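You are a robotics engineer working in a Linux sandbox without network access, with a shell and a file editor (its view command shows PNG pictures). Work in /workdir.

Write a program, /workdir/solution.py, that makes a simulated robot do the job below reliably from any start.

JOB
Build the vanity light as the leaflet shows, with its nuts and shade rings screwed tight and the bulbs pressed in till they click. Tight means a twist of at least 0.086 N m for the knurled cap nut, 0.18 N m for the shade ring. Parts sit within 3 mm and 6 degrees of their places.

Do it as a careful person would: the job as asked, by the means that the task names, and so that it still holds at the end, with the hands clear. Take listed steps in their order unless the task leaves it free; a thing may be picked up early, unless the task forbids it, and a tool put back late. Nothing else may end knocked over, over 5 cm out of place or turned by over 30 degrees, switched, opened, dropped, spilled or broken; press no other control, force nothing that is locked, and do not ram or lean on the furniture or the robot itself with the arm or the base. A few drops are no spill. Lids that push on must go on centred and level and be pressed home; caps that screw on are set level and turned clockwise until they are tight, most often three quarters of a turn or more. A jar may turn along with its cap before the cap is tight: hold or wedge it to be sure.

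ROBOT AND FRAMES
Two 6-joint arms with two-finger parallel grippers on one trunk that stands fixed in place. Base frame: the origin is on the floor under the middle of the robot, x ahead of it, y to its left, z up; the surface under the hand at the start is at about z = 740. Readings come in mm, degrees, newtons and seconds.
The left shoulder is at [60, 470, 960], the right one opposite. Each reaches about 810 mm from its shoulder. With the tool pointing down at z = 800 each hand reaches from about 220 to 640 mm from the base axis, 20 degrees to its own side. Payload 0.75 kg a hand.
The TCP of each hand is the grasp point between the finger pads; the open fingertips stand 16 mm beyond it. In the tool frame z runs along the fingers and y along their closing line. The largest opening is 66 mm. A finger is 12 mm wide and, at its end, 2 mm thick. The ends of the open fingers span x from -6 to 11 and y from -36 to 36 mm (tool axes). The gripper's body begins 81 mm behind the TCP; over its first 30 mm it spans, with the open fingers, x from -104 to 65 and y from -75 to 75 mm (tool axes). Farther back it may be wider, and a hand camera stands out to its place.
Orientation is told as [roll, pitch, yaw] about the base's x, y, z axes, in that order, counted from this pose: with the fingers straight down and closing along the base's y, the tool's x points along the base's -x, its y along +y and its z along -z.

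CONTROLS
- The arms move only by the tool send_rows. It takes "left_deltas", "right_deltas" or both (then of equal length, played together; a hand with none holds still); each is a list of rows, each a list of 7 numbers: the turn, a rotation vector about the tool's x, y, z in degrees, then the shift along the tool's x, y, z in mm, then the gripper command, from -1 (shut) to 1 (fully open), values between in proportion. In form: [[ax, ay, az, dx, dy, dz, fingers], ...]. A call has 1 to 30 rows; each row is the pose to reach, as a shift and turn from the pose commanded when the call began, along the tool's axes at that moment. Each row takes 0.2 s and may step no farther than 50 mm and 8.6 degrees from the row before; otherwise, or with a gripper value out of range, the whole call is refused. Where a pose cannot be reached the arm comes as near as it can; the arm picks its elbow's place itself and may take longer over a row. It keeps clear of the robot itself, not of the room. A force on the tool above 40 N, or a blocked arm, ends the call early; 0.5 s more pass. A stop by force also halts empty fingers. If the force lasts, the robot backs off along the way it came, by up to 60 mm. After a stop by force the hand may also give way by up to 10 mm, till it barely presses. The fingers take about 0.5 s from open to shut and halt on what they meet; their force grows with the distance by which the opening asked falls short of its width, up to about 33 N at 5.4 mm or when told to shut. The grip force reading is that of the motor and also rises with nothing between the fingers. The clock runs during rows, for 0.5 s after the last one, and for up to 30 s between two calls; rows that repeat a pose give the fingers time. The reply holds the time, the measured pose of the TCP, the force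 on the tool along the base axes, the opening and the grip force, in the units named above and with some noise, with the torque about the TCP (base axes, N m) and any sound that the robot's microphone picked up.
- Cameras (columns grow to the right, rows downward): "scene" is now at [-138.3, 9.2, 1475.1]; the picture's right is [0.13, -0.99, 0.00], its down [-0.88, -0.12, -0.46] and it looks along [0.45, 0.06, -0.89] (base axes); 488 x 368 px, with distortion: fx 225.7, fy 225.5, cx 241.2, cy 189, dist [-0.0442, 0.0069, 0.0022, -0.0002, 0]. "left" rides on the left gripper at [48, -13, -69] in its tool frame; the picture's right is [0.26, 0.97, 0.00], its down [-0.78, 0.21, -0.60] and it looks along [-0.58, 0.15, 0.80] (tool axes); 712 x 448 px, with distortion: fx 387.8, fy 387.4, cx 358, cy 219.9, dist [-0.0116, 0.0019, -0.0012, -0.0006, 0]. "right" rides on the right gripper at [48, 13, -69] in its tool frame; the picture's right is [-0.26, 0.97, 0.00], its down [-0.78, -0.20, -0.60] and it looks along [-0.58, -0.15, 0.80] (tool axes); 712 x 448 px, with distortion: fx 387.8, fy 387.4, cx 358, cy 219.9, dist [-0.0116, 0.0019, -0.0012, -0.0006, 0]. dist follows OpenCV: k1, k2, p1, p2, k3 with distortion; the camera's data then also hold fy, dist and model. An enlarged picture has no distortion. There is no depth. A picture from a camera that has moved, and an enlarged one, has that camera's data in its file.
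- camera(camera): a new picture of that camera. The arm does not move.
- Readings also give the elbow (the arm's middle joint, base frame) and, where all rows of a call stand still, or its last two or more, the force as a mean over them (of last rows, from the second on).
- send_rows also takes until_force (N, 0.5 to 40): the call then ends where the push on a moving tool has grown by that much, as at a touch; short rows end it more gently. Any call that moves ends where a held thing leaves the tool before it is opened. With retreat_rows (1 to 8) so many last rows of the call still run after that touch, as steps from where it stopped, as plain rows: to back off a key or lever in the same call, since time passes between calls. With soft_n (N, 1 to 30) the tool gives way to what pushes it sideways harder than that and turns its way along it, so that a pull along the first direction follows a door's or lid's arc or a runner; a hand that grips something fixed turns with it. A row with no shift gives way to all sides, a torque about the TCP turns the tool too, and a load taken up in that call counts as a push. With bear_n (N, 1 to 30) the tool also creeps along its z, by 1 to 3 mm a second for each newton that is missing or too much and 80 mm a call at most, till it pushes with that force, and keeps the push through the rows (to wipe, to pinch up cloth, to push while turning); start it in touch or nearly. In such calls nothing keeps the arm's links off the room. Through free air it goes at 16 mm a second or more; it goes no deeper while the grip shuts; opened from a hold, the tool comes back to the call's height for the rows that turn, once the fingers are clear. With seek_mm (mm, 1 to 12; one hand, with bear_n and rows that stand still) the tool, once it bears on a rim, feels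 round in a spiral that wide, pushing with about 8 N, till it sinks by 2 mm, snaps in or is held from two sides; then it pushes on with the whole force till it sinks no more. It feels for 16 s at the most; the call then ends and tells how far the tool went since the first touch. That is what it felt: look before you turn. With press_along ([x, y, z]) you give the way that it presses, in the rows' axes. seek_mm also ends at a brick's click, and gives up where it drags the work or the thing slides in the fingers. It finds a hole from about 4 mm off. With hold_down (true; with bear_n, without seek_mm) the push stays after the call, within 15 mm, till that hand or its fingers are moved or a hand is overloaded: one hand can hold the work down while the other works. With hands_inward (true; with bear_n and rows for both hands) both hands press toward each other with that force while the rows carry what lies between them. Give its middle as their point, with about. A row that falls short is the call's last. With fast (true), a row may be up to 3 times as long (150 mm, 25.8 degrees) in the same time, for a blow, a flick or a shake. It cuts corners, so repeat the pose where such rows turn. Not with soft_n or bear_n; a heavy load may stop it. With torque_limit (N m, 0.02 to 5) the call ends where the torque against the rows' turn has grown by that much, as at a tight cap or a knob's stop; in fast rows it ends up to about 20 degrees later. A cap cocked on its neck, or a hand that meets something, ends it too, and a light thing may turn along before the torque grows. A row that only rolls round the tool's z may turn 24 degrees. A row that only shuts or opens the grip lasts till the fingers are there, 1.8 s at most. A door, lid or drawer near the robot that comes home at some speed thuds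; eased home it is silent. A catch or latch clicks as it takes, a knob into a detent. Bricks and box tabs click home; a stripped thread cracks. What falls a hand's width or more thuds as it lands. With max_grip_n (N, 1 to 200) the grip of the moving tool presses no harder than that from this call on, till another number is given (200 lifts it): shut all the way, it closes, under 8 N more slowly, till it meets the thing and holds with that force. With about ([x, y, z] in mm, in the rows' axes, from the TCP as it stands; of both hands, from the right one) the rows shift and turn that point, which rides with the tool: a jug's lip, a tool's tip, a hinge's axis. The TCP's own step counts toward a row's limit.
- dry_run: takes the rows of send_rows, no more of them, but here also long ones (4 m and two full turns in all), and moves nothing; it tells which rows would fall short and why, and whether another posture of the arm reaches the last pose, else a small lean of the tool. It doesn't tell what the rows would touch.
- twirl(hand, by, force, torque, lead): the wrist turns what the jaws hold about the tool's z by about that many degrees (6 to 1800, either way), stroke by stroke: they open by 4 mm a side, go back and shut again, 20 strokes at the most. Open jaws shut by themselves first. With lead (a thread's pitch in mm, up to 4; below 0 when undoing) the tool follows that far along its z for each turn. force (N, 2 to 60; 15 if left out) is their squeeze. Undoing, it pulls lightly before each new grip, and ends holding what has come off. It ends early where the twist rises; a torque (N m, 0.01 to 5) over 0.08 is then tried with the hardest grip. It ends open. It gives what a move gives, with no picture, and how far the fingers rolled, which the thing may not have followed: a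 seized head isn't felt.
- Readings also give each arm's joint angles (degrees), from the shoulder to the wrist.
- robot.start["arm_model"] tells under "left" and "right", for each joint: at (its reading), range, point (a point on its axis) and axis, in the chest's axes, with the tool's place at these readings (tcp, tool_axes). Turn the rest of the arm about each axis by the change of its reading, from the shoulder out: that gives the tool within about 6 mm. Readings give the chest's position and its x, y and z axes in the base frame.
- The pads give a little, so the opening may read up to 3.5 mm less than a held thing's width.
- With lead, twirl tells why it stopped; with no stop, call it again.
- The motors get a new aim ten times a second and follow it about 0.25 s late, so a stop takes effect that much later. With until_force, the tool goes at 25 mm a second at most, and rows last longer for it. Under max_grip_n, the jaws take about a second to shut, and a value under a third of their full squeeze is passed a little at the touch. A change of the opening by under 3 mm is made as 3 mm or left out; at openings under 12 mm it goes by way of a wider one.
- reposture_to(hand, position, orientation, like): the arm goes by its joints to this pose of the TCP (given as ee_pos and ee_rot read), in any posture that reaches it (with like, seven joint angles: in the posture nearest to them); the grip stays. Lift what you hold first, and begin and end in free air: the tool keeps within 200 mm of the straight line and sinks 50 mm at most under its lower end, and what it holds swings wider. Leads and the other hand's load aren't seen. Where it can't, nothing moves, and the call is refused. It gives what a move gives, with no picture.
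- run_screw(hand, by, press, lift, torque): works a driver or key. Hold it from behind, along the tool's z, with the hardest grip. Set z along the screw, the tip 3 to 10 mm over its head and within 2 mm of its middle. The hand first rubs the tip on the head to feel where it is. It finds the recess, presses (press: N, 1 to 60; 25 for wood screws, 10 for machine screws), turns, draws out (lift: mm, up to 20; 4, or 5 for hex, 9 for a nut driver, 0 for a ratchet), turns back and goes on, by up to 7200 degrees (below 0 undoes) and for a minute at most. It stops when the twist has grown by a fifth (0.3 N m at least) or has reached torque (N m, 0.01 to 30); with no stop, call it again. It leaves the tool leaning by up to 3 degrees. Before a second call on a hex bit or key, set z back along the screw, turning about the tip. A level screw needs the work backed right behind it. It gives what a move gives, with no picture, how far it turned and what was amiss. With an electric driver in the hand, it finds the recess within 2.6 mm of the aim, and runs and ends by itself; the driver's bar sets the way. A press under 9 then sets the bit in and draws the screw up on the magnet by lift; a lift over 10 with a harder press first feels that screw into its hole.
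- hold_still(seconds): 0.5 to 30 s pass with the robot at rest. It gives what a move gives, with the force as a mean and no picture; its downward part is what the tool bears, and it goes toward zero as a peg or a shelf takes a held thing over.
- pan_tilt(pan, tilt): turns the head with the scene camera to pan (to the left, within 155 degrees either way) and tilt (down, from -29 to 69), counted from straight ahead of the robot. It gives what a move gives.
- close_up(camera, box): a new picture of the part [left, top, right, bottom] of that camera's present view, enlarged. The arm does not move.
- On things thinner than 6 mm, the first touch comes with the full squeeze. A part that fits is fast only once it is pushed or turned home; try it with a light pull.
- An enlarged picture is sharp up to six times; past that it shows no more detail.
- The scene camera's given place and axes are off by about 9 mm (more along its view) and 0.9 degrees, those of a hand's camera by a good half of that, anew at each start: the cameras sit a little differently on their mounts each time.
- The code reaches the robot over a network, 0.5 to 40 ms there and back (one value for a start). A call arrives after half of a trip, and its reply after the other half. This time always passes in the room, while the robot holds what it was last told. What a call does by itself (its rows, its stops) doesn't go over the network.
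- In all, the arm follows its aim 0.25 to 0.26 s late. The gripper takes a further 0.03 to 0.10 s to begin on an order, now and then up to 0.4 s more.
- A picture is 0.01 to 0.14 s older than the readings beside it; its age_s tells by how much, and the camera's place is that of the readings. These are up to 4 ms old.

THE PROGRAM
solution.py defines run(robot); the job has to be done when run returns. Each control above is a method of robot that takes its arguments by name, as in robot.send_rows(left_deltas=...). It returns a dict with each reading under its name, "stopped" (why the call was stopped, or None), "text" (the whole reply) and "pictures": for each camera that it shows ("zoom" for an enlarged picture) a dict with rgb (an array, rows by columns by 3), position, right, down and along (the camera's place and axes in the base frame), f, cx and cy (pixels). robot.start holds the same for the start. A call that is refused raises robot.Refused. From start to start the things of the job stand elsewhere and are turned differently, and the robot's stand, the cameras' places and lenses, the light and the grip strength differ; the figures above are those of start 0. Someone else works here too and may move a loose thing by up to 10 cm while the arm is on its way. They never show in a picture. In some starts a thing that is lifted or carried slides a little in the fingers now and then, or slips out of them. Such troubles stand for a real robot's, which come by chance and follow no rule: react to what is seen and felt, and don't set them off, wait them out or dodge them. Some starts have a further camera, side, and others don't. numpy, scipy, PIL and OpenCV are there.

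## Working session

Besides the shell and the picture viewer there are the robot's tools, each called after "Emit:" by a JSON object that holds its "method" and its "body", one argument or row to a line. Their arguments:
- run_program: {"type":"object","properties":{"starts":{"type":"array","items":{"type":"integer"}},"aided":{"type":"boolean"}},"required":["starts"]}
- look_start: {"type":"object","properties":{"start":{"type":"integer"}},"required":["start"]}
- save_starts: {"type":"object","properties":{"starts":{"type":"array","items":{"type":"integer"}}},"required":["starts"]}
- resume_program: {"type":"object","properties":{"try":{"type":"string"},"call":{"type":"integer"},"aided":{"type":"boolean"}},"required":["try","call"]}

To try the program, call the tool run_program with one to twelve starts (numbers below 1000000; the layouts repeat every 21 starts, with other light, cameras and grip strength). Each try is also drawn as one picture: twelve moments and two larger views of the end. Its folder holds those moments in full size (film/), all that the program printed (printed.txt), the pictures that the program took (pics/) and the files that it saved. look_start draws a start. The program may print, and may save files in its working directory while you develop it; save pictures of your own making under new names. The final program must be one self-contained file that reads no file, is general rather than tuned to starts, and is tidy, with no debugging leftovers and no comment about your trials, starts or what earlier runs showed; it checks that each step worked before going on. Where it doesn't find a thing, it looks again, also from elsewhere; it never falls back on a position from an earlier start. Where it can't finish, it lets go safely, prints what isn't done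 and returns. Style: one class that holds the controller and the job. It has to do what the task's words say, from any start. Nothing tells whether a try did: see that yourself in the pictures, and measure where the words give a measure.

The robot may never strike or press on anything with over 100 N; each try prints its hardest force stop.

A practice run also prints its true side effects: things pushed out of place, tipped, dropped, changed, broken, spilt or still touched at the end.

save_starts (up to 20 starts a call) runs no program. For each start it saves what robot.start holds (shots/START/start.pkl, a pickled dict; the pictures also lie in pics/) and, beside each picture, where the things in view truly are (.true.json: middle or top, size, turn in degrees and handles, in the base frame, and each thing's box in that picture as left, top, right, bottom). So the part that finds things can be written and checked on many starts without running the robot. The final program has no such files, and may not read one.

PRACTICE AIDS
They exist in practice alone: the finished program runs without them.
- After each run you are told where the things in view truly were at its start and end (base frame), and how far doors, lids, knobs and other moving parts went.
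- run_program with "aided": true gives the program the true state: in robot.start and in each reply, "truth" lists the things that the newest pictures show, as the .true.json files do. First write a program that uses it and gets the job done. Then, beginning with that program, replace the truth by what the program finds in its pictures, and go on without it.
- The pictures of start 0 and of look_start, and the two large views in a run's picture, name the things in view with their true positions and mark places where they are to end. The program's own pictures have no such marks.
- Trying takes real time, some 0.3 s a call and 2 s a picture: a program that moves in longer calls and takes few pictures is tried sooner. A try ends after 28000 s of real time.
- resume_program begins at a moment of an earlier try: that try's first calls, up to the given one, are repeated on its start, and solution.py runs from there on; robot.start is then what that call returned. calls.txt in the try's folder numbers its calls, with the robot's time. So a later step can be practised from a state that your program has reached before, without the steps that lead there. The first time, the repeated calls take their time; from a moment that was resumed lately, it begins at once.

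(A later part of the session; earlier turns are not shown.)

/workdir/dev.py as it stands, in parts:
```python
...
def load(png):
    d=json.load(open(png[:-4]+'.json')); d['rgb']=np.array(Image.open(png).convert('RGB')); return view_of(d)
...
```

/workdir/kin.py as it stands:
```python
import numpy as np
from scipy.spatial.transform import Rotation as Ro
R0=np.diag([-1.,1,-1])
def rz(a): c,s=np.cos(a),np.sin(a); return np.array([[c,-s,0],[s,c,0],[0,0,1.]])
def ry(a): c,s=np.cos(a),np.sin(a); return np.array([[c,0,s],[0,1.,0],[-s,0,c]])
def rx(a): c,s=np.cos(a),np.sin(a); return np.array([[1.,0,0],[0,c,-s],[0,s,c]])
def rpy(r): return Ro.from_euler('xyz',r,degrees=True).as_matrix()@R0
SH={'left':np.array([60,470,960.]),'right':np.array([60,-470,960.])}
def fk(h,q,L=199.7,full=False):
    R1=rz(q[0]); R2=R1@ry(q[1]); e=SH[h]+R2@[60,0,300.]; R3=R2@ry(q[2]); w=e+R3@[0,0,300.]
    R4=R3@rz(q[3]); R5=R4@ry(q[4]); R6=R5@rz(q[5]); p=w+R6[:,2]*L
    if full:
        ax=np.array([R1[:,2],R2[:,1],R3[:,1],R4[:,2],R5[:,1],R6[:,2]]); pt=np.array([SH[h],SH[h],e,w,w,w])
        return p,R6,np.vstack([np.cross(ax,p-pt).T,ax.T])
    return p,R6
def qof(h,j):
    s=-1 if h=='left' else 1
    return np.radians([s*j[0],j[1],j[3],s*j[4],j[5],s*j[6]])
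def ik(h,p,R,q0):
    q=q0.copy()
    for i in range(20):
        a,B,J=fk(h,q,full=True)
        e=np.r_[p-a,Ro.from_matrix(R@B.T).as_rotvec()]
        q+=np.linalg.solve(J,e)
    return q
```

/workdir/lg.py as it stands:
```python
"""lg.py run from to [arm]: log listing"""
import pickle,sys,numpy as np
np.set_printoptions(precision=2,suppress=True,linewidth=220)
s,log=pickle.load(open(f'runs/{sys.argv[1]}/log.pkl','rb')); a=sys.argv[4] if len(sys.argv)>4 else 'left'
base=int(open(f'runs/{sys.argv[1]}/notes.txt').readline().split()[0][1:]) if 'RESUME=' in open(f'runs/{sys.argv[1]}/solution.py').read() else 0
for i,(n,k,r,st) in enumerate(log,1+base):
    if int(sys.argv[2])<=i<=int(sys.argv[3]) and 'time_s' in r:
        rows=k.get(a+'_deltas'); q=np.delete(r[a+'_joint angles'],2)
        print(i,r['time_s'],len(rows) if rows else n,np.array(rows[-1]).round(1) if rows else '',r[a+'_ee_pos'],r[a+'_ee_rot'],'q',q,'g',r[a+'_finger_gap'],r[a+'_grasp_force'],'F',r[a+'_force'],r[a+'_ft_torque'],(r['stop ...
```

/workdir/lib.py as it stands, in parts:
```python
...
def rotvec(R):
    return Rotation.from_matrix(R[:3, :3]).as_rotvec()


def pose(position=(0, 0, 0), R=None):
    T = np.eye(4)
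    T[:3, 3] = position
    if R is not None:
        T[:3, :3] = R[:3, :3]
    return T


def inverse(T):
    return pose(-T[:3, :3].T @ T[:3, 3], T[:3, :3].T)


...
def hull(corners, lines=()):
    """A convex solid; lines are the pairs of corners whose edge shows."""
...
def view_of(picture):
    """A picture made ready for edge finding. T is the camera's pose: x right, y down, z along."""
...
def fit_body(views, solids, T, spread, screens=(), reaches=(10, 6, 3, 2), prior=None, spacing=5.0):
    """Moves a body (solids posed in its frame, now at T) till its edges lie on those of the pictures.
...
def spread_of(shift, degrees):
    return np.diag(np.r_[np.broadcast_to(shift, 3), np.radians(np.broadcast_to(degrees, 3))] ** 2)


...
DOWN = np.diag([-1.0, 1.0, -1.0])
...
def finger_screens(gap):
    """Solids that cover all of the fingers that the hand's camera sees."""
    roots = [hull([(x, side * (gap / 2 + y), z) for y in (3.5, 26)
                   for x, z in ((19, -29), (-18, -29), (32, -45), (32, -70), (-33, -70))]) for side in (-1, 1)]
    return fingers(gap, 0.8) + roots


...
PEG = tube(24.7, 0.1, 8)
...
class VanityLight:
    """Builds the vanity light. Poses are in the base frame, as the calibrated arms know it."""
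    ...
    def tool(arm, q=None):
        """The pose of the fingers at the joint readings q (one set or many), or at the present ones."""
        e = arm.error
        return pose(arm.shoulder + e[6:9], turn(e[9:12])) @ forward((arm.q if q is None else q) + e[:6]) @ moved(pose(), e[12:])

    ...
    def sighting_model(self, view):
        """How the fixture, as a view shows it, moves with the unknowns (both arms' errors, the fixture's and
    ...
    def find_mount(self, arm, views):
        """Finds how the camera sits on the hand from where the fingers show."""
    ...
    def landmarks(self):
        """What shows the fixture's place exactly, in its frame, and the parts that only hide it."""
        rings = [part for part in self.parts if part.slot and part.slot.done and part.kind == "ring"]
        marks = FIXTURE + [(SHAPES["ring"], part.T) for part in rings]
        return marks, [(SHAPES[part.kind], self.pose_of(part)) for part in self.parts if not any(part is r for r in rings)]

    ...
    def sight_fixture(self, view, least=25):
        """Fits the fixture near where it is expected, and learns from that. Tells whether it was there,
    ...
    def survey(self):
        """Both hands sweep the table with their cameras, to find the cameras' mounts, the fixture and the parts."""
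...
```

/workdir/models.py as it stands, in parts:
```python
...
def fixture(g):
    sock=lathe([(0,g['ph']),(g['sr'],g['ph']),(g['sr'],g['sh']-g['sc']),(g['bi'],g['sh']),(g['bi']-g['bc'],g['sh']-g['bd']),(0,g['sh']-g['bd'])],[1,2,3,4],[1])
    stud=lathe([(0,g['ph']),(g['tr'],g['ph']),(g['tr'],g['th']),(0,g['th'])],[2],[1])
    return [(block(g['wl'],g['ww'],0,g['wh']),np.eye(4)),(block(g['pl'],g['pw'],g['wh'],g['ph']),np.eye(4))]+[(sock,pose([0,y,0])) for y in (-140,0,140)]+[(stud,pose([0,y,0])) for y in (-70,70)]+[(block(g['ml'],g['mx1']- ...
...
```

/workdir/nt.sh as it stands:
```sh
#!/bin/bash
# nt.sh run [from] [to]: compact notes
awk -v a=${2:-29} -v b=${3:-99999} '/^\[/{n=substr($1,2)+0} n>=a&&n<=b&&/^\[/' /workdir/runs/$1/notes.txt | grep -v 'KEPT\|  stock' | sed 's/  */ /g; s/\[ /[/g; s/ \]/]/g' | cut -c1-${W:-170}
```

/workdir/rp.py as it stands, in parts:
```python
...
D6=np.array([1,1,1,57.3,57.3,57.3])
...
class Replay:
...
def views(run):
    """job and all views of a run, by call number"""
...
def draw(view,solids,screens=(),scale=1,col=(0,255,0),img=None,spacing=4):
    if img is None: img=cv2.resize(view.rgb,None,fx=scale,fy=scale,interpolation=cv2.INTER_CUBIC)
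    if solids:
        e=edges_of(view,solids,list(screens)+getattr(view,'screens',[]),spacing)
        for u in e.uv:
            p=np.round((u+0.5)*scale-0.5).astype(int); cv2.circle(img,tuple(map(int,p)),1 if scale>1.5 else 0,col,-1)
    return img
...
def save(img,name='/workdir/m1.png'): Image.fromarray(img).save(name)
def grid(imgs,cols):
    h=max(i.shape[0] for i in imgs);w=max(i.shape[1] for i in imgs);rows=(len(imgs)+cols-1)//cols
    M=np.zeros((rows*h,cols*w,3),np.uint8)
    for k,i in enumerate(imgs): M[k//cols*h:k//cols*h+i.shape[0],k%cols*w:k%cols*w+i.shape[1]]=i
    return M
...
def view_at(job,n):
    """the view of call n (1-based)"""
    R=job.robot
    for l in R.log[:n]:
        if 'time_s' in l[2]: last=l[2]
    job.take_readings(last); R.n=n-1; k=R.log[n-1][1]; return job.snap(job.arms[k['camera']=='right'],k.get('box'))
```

```bash
cd /workdir
./nt.sh 017_start1 1 65 | grep -E 'calib|hidden|fixture|mount' | cut -c1-150; ./nt.sh 017_start7 31 37 | cut -c1-250; cat src/survey.py
```

```text
[28 8.1] mount 0.86
[28 8.1] mount 0.81
[28 8.1] calib 0.84 n417 chi 2 [0.65 -18.94 -1.19 3.06 0.11 -0.] fixture [0.28 -28.52 -0.17]
[28 8.1] calib 0.86 n184 chi 4 [-4.98 -2.23 1.18 2.66 3.48 2.5] fixture [1.53 0.21 0.81]
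[28 8.1] calib 0.78 n141 chi 0 [2.07 -1.39 0.5 0.13 0.25 0.15] fixture [0.45 -0.76 -0.16]
[28 8.1] fixture hidden
[28 8.1] fixture hidden
[28 8.1] fixture hidden
[31 34.9] fixture hidden
[45 50.3] calib 0.78 n198 chi 44 [-7.23 7.19 -11.96 0.86 1.29 -0.51] fixture [-4.38 6.54 -0.63]
[48 53.2] fixture hidden
[51 55.2] fixture hidden
[64 67.8] calib 0.65 n296 chi 36 [-1.48 -3.29 5.69 -0.15 -0.52 0.49] fixture [-2.14 -5.38 0.59]
[31 35.6] fixture hidden
[31 35.6] part 0.76 0.76 n191 [2.64 10.26 -0.11] axis [0. 0. 1.] z 757.5
[31 35.6] foot z 757.4677054875876
[32 36.8] > send_rows left hand out of reach, approached as far as the arm can: row 3 (row 3: joint 2 at its end (1 is at the shoulder); short by 7.0 mm and 0.0 degrees)
[32 36.8] settle [12.86 -8.65 -6.72 0.62 0.71 0.24]
[33 37.6] settle [22.37 -15.6 5.64 -0.06 -0.18 0.7]
[34 38.3] settle [15.2 -11.34 -7.12 0.11 0.16 0.71]
[35 39.7] down tips z 758.4 gap 62.9 F 0.0 [573.0, 95.0, 759.0] tilt 0 [49.0, 49.0, 4.0]
[36 41.6] shut tips z 751.3 gap 40.0 F 15.5 [573.0, 94.0, 759.0] tilt 1 [49.0, 49.0, 4.0]

    # ------------------------------------------------------------ finding the things

    def find_fixture(self, views):
        """Finds the fixture with no knowledge of its place, and calibrates the arms that see it."""
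        guesses = [pose([x, y, MAT], spins(2, yaw)) for x in (430, 510) for y in range(-100, 501, 75) for yaw in (-0.06, 0, 0.06)]
        fits = [(self.fit_fixture(view, guesses, spread_of(25, 4), 45), view) for view in views]
        fits = sorted(((fit, view) for fit, view in fits if fit), key=lambda pair: -pair[0].score * min(1, pair[0].count / 300) ** 0.5)
        if not fits or fits[0][0].score < 0.5 or fits[0][0].count < 150:
            raise Hitch("the fixture was not found")
        fit, view = fits[0]
        self.fixture = self.mat = pose([*fit.T[:2, 3], MAT], spins(2, rotvec(fit.T)[2]))
        self.calibrate(view, fit)
        for _, view in fits[1:]:
            self.sight_fixture(self.placed(view), least=100)

    def past_mat(self, place):
        """How far a place lies beyond the mat's nearest edge (below zero on the mat), and the way out there."""
        x, y, _ = carry(inverse(self.mat), place)
        (x0, x1), (y0, y1) = MAT_SIDES
        beyond = [x - x1, y - y1, x0 - x, y0 - y]
        return max(beyond), self.mat[:3, :3] @ spins(2, np.argmax(beyond) * math.pi / 2)[:, 0]

    def rests(self, kind, place, slack):
        """The ways in which a part may rest with its middle (a bulb's globe) within slack of a place."""
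        beyond, out = self.past_mat(place)
        foot, shape = np.r_[place[:2], MAT if beyond < 0 else TABLE], SHAPES[kind]
        if kind == "bar":
            return [pose(foot, self.mat[:3, :3] @ spins(2, yaw)) for yaw in np.radians([0, -5, 5, -10, 10])]
        if kind == "bulb":
            return [lying(kind, foot, heading) for heading in np.arange(24) * math.pi / 12]
        if kind == "gasket" and any(s is PEG and np.linalg.norm(carry(self.mat, T[:3, 3]) - foot) < 12 + slack for s, T in ON_MAT):
            return [pose(foot + UP * 8)]
        poses, radius = [pose(foot)], shape.P[1, 0]
        if kind == "nut":
            return poses + [lying(kind, foot, heading) for heading in np.arange(8) * math.pi / 4]
        if -6 - slack < beyond < radius + 6 + slack:
            tilt = math.atan2(MAT - TABLE, radius + np.clip(beyond, 0.2 * radius, 0.8 * radius))
            R = turn(np.cross(UP, out) * tilt)
            poses.append(pose([*(place - R @ shape.middle)[:2], TABLE + radius * math.sin(tilt)], R))
        return poses

    def in_the_way(self, parts):
        """The solids of the fixture, of the stands and of these parts."""
        return ([(shape, self.fixture @ T) for shape, T in FIXTURE] + [(shape, self.mat @ T) for shape, T in ON_MAT if shape is STAND]
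                + [(SHAPES[part.kind], self.pose_of(part)) for part in parts])

    def open_ground(self, view, screens):
        """A copy of a view whose edge maps hold only what shows on the open table, and a mask of that."""
        maps = view_maps(view)
        uv = np.stack(np.meshgrid(*(np.arange(0, n, 4.0) for n in view.size)), -1)
        X = on_level(view, uv, MAT + 4).reshape(-1, 3)
        own = carry(inverse(self.mat), X)
        free = inside(own, TABLE_SIDES) & ~inside(own, LEAFLET_SIDES) & (carry(inverse(view.T), X)[:, 2] > 0)
        for shape, T in screens + view.screens:
            free[free] = ~hides(shape, carry(inverse(T), X[free]), carry(inverse(T), view.T[:3, 3]))
        free = cv2.erode(cv2.resize(free.reshape(uv.shape[:2]).astype(np.uint8), maps.shape[:0:-1]), np.ones((3, 3), np.uint8)) > 0
        return Record(**{**vars(view), "maps": np.where(free, maps, np.float32(0.25)), "free": free})

    def glimpses(self, view, kind):
        """Where a view of the open ground may show a part of this kind: pairs of score and place."""
        shape, found, r = BALL if kind == "bulb" else SHAPES[kind], [], 44
        busy = cv2.boxFilter((view.maps.max(0) > 0.6).astype(np.float32), -1, (r + 8, r + 8), normalize=False)
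        for v in range(r, view.size[1], 2 * r - 6):
            for u in range(r, view.size[0], 2 * r - 6):
                place = on_level(view, [u, v], MAT + 10)
                if busy[v // 2, u // 2] < 12 or not inside(carry(inverse(self.mat), place), TABLE_SIDES, 60):
                    continue
                poses = self.rests(kind, place, 1.4 * r * np.linalg.norm(place - view.T[:3, 3]) / view.f[0])
                for T in poses[:1] if kind in ("nut", "bulb") else poses:
                    middle = carry(T, shape.middle)
                    edges = edges_of(view, [(shape, T)])
                    if len(edges.X) > (120 if kind == "bar" else 12):
                        found += [(score, on_level(view, project(view, middle) + shift, middle[2]))
                                  for score, shift in scored_shifts(view, edges, r, 2) if score > 0.45]
        return found

    def sightings(self, grounds, kind, screens):
        """The likeliest parts of a kind in views of the open ground, each judged by all views that show it."""
        glimpses = sorted(((score, place, view) for view in grounds for score, place in self.glimpses(view, kind)), key=lambda g: -g[0])
        tried, fits = [], []
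        for _, place, view in glimpses:
            if len(tried) < 26 and sum(np.linalg.norm((place - other)[:2]) < 16 for other in tried) < 2:
                tried.append(place)
                fits.append(self.fit_part(view, kind, self.rests(kind, place, 10), self.spread_at_rest(kind, place), 8, screens))
        best = []
        for fit in sorted(fits, key=lambda fit: -fit.worth):
            if fit.worth > 0.45 and all(np.linalg.norm(fit.place - other.place) > 16 for other in best):
                best.append(fit)
        for fit in best:
            spread, alike = self.spread_at_rest(kind, fit.place), [fit]
            for view in grounds:
                if view is not fit.view and len(edges_of(view, [(SHAPES[kind], fit.T)], screens + view.screens).X) > 0.3 * fit.count:
                    alike.append(self.fit_part(view, kind, [fit.T], spread, 15, screens, tries=2))
            mean = np.average([other.score for other in alike], weights=[other.share ** 2 + 1e-6 for other in alike])
            vars(fit).update(vars(max(alike, key=lambda other: other.worth)))
            fit.worth *= (mean / fit.score) ** (1.5 if kind == "bar" else 0.5)
        return best

    def missing(self, kind):
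        return len(KINDS[kind].posts) - sum(part.kind == kind for part in self.parts)

    def take_stock(self, views, least):
        """Finds missing parts in views of the table, the larger ones first, if their worth is at least that."""
        for kinds in (("bar", "shade"), ("cup", "gasket", "ring"), ("bulb",), ("nut",)):
            screens, kinds = self.in_the_way(self.standing()), [kind for kind in kinds if self.missing(kind)]
            grounds = [self.open_ground(view, screens) for view in views if kinds and view.enlarged == (kinds == ["nut"])]
            fits = [fit for kind in kinds for fit in self.sightings(grounds, kind, screens) if inside(carry(inverse(self.mat), fit.place), TABLE_SIDES)]
            for fit in fits:
                fit.worth *= 0.8 ** sum(kind == fit.kind and np.linalg.norm(place - fit.place) < 20 for kind, place in self.phantoms)
            for fit in sorted(fits, key=lambda fit: -fit.worth):
                apart = all(np.linalg.norm((carry(part.T, SHAPES[part.kind].middle) - fit.place)[:2])
                            > 0.6 * (min(SHAPES[part.kind].size, 40) + min(SHAPES[fit.kind].size, 40)) for part in self.parts if not part.slot)
                if apart and fit.worth > (0.5 if self.missing(fit.kind) else 0.62): self.note('  stock', fit.kind, fit.place.round(), '%.2f %.2f' % (fit.worth, fit.score), 'tilt %.0f' % degrees_between(fit.T[:3, 2], UP), '' if self.missing(fit.kind) else 'SPARE')  #dbg
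                if self.missing(fit.kind) and fit.worth > least and apart:
                    self.parts.append(Record(kind=fit.kind, T=fit.T, slot=None, failed=[]))

    def forget(self, part):
        """Strikes off a part that is not where it was thought to be."""
        self.last_seen[part.kind] = self.pose_of(part)[:3, 3]
        self.parts = [other for other in self.parts if other is not part]
        if part.slot:
            part.slot.part, part.slot.done = None, False

    def viewpoint(self, arm, place, twist=0.0):
        """A pose from which the hand's camera has a place and what is round it in view."""
        out = (place - arm.shoulder) * [1, 1, 0]
        position = arm.shoulder + unit(out) * np.clip(np.linalg.norm(out) - 100, 220, 490) + UP * 40
        return pose(position, spins(2, math.atan2(out[1], out[0]) + twist) @ DOWN)

    def nearest_arm(self, place):
        return min(self.arms, key=lambda arm: np.linalg.norm(place - arm.shoulder))

    def survey(self):
        """Both hands sweep the table with their cameras, to find the cameras' mounts, the fixture and the parts."""
        views = []
        for ys in ((700, -340), (450, -200), (200, -80)):
            stops = [(arm, pose([235, y, 1100], spins(2, math.radians(-15 * arm.side)) @ DOWN)) for arm, y in zip(self.arms, ys)]
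            if views:
                self.follow(*[(arm, self.straight(arm, T)) for arm, T in stops])
            for arm, T in stops:
                if not arm.sure:
                    self.jump(arm, T)
            views += [self.snap(arm, box) for arm in self.arms for box in (None,) + TILES]
        whole = [view for view in views if not view.enlarged]
        for arm in self.arms:
            score = self.find_mount(arm, [view for view in whole if view.arm is arm])
            self.note('mount %.2f' % score)  #dbg
            if score < 0.45:
                raise Hitch("the fingers were not found in the hand's pictures")
        self.find_fixture([self.placed(view) for view in whole])
        for arm in self.arms:
            if not arm.error.any():
                self.look_at_fixture(arm)
        self.take_stock([self.placed(view) for view in views], 0.55)

    def look_at_fixture(self, arm):
        """Finds the fixture anew, from one viewpoint after another."""
        for twist in (0, -0.4, 0.4):
            self.fly(arm, self.viewpoint(arm, self.fixture[:3, 3], twist), None if arm.held else OPENING)
            if self.sight_fixture(self.snap(arm), least=80):
                return
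            self.unsettle_fixture(20, 5)
        raise Hitch("the fixture was not found")

    def search(self, kind):
        """Looks for a missing part from one viewpoint after another, first where it was last seen."""
        near, views, count = self.last_seen.get(kind, self.mat[:3, 3]), [], self.missing(kind)
        places = sorted(carry(self.mat, box_points((-110, 170), (-600, 600), (0, 0), 280)), key=lambda place: np.linalg.norm(place - near))
        for place, twist in [(near, 0), (near, 0.7), (near, -0.7)] * (kind in self.last_seen) + [(place, 0) for place in places]:
            arm = self.nearest_arm(place)
            self.fly(arm, self.viewpoint(arm, place, twist), OPENING)
            fresh = [self.snap(arm, box) for box in (None,) + TILES * (kind == "nut")]
            self.sight_fixture(fresh[0], least=100)
            views += fresh
            self.take_stock([self.placed(view) for view in fresh], 0.66)
            if self.missing(kind) < count:
                return
        self.take_stock(views, 0.52)
        if self.missing(kind) == count:
            raise Hitch(f"a {kind} was not found")

    def spread_at_rest(self, kind, place, shift=10.0):
        """How far a resting part's pose may be from a guess."""
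        edge = -15 < self.past_mat(place)[0] < 40 and kind != "bar"
        tilt = 7 if edge or kind == "bulb" else 1.5
        return spread_of([shift, shift, 4 if edge else 2.5], [tilt, tilt, 4 if kind == "bar" else 15])
```

```bash
cd /workdir && cat > g2.py <<'E'
from rp import *
R=Replay('017_start1'); job=VanityLight(R); job.note=print
job.survey()
pickle.dump({k:v for k,v in vars(job).items() if k not in('robot','note','reply')},open('/tmp/s017.pkl','wb'))
ims=[]
for n in (45,64):
    v=view_at(job,n)
    marks,screens=job.landmarks()
    img=draw(v,[(s,job.fixture@T) for s,T in marks],screens,col=(255,0,0))
    J, scatter = job.sighting_model(v); print(np.sqrt(np.diag(J@job.doubt@J.T+scatter))*D6)
    job.sight_fixture(v)
    ims.append(draw(v,[(s,job.fixture@T) for s,T in marks],screens,img=img))
save(grid(ims,2))
E
rm -f m1.png; python3 g2.py | grep -v stock
```

```text
mount 0.86
mount 0.81
    calib 0.84 n417 chi 2 [  0.65 -18.94  -1.19   3.06   0.11  -0.  ] fixture [  0.28 -28.52  -0.17]
    calib 0.86 n184 chi 4 [-4.98 -2.23  1.18  2.66  3.48  2.5 ] fixture [1.53 0.21 0.81]
    calib 0.78 n141 chi 0 [ 2.07 -1.39  0.5   0.13  0.25  0.15] fixture [ 0.45 -0.76 -0.16]
    fixture hidden
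    fixture hidden
    fixture hidden
[3.88 4.35 3.07 0.36 0.34 0.28]
    calib 0.79 n249 chi 47 [ -7.19   7.09 -11.62   0.98   1.34  -0.41] fixture [-3.57  6.4  -0.67]
[3.05 1.02 1.25 0.24 0.26 0.32]
    calib 0.66 n404 chi 40 [-2.62 -3.01  5.37 -0.15 -0.85  0.45] fixture [-3.28 -5.48  0.68]
```

View /workdir/m1.png

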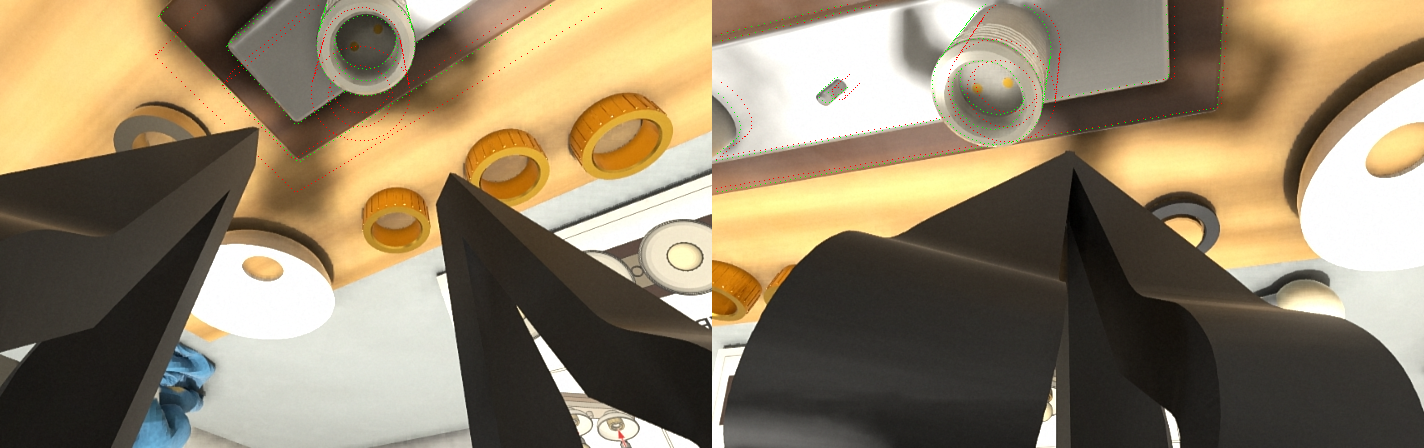

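```bash
cd /workdir && python3 lg.py 017_start1 43 50 | cut -c1-220; python3 lg.py 017_start1 62 65 | cut -c1-220; python3 - <<'E'
import pickle
s,log=pickle.load(open('/workdir/runs/017_start1/log.pkl','rb'))
print({k:v for k,v in log[44][2]['pictures']['left'].items()})
print(log[44][2]['text'])
print([round(l[2]['pictures'][c].get('age_s',-1),2) for l in log for c in l[2]['pictures']])
E
grep -h calib runs/016*/notes.txt | awk '{for(i=1;i<=NF;i++) if($i=="chi") print $(i+1)}' | sort -n | uniq -c | tr '\n' ';'; grep -h calib runs/017*/notes.txt | sed 's/  */ /g' | grep -v '^\[28' | cut -c1-120
```

```text
43 48.5 1 [0.  0.  0.  0.  0.  0.  0.5] [578.4, 197.9, 793.2] [1.9, -3.0, -28.9] q [28.3 57.7 47.3 -1.9 72.1 -0.1] g 48.1 0.1 F [5.6, -3.1, 0.4] [0.1, 0.23, 0.02] 
44 50.3 6 [   2.1    2.2   22.1   25.8 -224.9  -70.4    0.5] [450.9, 10.6, 884.0] [1.6, -2.9, -50.5] q [50.1 65.9 13.5 -1.6 97.7 -0.6] g 48.1 0.0 F [-0.8, 1.0, 1.6] [-0.07, -0.15, 0.01] 
46 51.2 1 [0.  0.  0.  0.  0.  0.  0.8] [447.3, 14.4, 857.5] [1.6, -0.1, -50.7] q [50.2 67.3 15.7 -1.6 96.9 -0.8] g 60.1 0.0 F [5.8, -7.7, -2.7] [0.13, 0.19, -0.08] 
47 53.2 7 [ -1.6  -0.4 -28.9 130.1 267.5  42.6   0.9] [563.8, 281.3, 813.3] [1.2, -0.1, -21.8] q [21.  46.5 65.1 -1.3 68.3 -0.4] g 63.0 0.0 F [1.2, 0.2, -4.2] [0.09, 0.23, 0.01] 
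49 54.1 1 [0.  0.  0.  0.  0.  0.  0.8] [566.1, 281.4, 815.3] [1.1, -0.9, -21.8] q [20.8 46.2 65.3 -1.2 67.7 -0.6] g 60.1 0.0 F [-1.1, 0.6, -4.6] [0.04, -0.03, 0.04] 
50 55.2 3 [-0.5  0.2 -7.6 32.3 94.5  1.3 -0.3] [574.9, 378.4, 817.9] [0.9, -1.4, -14.3] q [10.4 42.1 72.5 -0.9 64.  -3.6] g 22.1 0.0 F [12.6, -1.9, -3.2] [0.04, 0.23, 0.03] 
63 67.8 5 [  0.    4.5  13.  111.1 -84.5 -50.9  -1. ] [456.7, 313.7, 868.1] [1.0, -1.5, -27.0] q [21.9 20.8 99.5 -1.1 58.2 -4.6] g 0.0 24.1 F [2.2, -0.4, 4.0] [0.02, 0.24, 0.06] 
65 69.1 1 [0.  0.  0.  0.  0.  0.  0.8] [455.7, 312.9, 866.1] [1.0, -1.4, -27.2] q [22.  20.9 99.7 -1.  57.9 -4.7] g 60.1 0.2 F [-2.5, -0.1, 2.3] [-0.02, -0.1, -0.04] 
{'position': array([406.4,  40. , 949.1]), 'right': array([0.582 , 0.8131, 0.0131]), 'down': array([ 0.6202, -0.4543,  0.6395]), 'along': array([ 0.5259, -0.364 , -0.7687]), 'f': 387.8, 'cx': 358.0, 'cy': 219.9, 'fy': 387.4, 'dist': array([-0.0116,  0.0019, -0.0012, -0.0006,  0.    ]), 'model': 'radial', 'age_s': 0.093}
taken
[0.1, 0.11, 0.09, 0.11, 0.12, 0.1, 0.11, 0.12, 0.11, 0.1, 0.11, 0.12, 0.12, 0.1, 0.11, 0.1, 0.12, 0.09, 0.1, 0.09, 0.12, 0.1, 0.1, 0.1, 0.1, 0.1, 0.11, 0.09, 0.12, 0.11, 0.12, 0.09, 0.1]
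      5 0;     22 1;     15 2;     10 3;     10 4;      3 5;      5 6;      8 7;      2 8;      1 10;      1 13;      1 14;[45 50.3] calib 0.78 n198 chi 44 [ -7.23 7.19 -11.96 0.86 1.29 -0.51] fixture [-4.38 6.54 -0.63]
[64 67.8] calib 0.65 n296 chi 36 [-1.48 -3.29 5.69 -0.15 -0.52 0.49] fixture [-2.14 -5.38 0.59]
[31 14.8] calib 0.77 n498 chi 2 [-11.1 -8.05 2.16 0.32 1.65 -2.67] fixture [-3.46 -7.73 -1. ]
[47 49.8] calib 0.74 n288 chi 14 [ 0.92 -4.52 -1.68 -0.28 -0.11 0.12] fixture [ 0.99 -2.12 -0.09]
[62 64.5] calib 0.61 n380 chi 5 [ 0.8 -0.23 -1.89 -0.06 -0.18 -0.02] fixture [-0.19 0.09 -0.07]
[88 93.4] calib 0.74 n272 chi 3 [ 0.29 0.87 -0.73 0.01 -0.2 -0.06] fixture [-0.76 0.7 0.07]
[44 48.4] calib 0.77 n231 chi 1 [ 0.96 3.48 -1.01 -0.28 0.26 -0.08] fixture [-0.71 2.64 0.14]
[60 65.3] calib 0.73 n358 chi 2 [ 0.18 -0.44 -0.79 0.16 -0.01 0.21] fixture [-0.07 -0.04 0.05]
[49 55.1] calib 0.62 n379 chi 2 [ 4.97 5.93 -0.04 -0.5 0.1 -0.18] fixture [-0.91 3.79 0.37]
[65 70.7] calib 0.74 n242 chi 4 [-0.75 1.9 -0.81 -0.28 0.3 -0.16] fixture [-0.32 0.1 0.04]
[84 90.4] calib 0.65 n264 chi 3 [-0.53 0.42 -0.91 0.19 0.1 0.18] fixture [-0.57 0.05 0.09]
```

```bash
cd /workdir && cat > g3.py <<'E'
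from rp import *
import dev
def oval(sx,sy):
    a=np.linspace(0,2*math.pi,32,endpoint=False)
    C=np.concatenate([np.c_[r*sx*np.cos(a),r*sy*np.sin(a),z+0*a] for r,z in ((25.1,4),(16.7,4),(25.1,0))])
    return hull(C,[(k+i,k+(i+1)%32) for k in (0,32,64) for i in range(32)])
ims=[]
def one(v,gap):
    best=[]
    axes=np.kron(np.eye(2),v.tool[:3,:3]); spread=axes@spread_of([2.5,1,2.5],[2.5,8,2.5])@axes.T
    for sx in (1,1.1,1.2,1.3):
      for dy in (0,1,2):
        sh=oval(sx,(gap+dy)/50.2)
        for x in (0,4,8):
            T=v.tool@pose([x,0,14],DOWN)
            f=fit_body([v],[(sh,pose(-sh.middle))],T,spread,(),(12,8,5,3,2),T); best.append((f.score,sx,dy,f,sh))
    best.sort(key=lambda b:-b[0])
    for s,sx,dy,f,sh in best[:4]: print(gap,'%.2f'%s,f.count,sx,dy,(inverse(v.tool)@f.T)[:3,3],np.degrees(rotvec(inverse(v.tool)@f.T@pose(R=DOWN))))
    s,sx,dy,f,sh=best[0]; ims.append(draw(v,[(sh,f.T@pose(-sh.middle))],scale=2)[:640,400:1100])
for run,ns in (('017_start1',(40,)),('017_start4',(40,56))):
    R=Replay(run); job=VanityLight(R); job.note=lambda *a:None; job.take_stock=lambda *a:None
    job.survey()
    for n in ns:
        v=view_at(job,n); one(v,v.gap)
job,V,_=views('013_start47') if 0 else (None,None,None)
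import json
d=json.load(open('runs/013_start47/pics/024_left.json')); d['rgb']=np.array(Image.open('runs/013_start47/pics/024_left.png').convert('RGB')); v=view_of(d)
arm=Record(side=1); j=VanityLight.__new__(VanityLight); v.gap=24.5; print(j.find_mount(arm,[v]))
v.tool=v.T@inverse(arm.mount); v.screens=[(s,v.tool) for s in finger_screens(24.5)]; one(v,24.5)
save(grid(ims,2))
E
rm -f m1.png; python3 g3.py
```

```text
34.0 0.68 112 1 1 [ 5.73 -0.16 15.69] [-0.82  4.6   0.87]
34.0 0.67 111 1 2 [ 5.01  0.12 17.42] [-0.04  2.81  0.83]
34.0 0.61 153 1.2 0 [ 5.41 -0.5  14.38] [-2.52 16.69 -1.39]
34.0 0.60 141 1.1 0 [ 6.27 -0.48 14.03] [-1.29 11.45 -1.29]
43.0 0.66 120 1 2 [ 1.91  0.26 14.56] [2.75 1.91 0.98]
43.0 0.66 120 1 2 [ 1.92  0.26 14.54] [2.79 1.92 0.95]
43.0 0.66 132 1 1 [ 2.41 -0.04 13.21] [1.6  3.48 1.53]
43.0 0.65 132 1 1 [ 2.4  -0.04 13.24] [1.57 3.44 1.6 ]
45.4 0.68 158 1 0 [ 2.58  0.03 12.63] [-1.31  6.76 -0.18]
45.4 0.68 158 1 0 [ 2.58  0.04 12.64] [-1.3   6.75 -0.26]
45.4 0.68 136 1 1 [ 2.    0.33 14.11] [-0.77  5.23 -0.42]
45.4 0.67 136 1 1 [ 2.    0.32 14.1 ] [-0.76  5.24 -0.42]
0.7566071693789749
24.5 0.75 120 1 1 [ 3.54 -0.2  13.06] [ 0.81  0.24 -2.58]
24.5 0.74 120 1 1 [ 3.53 -0.2  13.09] [ 0.84  0.18 -2.58]
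24.5 0.71 105 1 2 [ 2.75 -0.01 15.21] [ 1.66 -2.32 -2.62]
24.5 0.71 105 1 2 [ 2.77 -0.01 15.16] [ 1.7  -2.24 -2.64]
```

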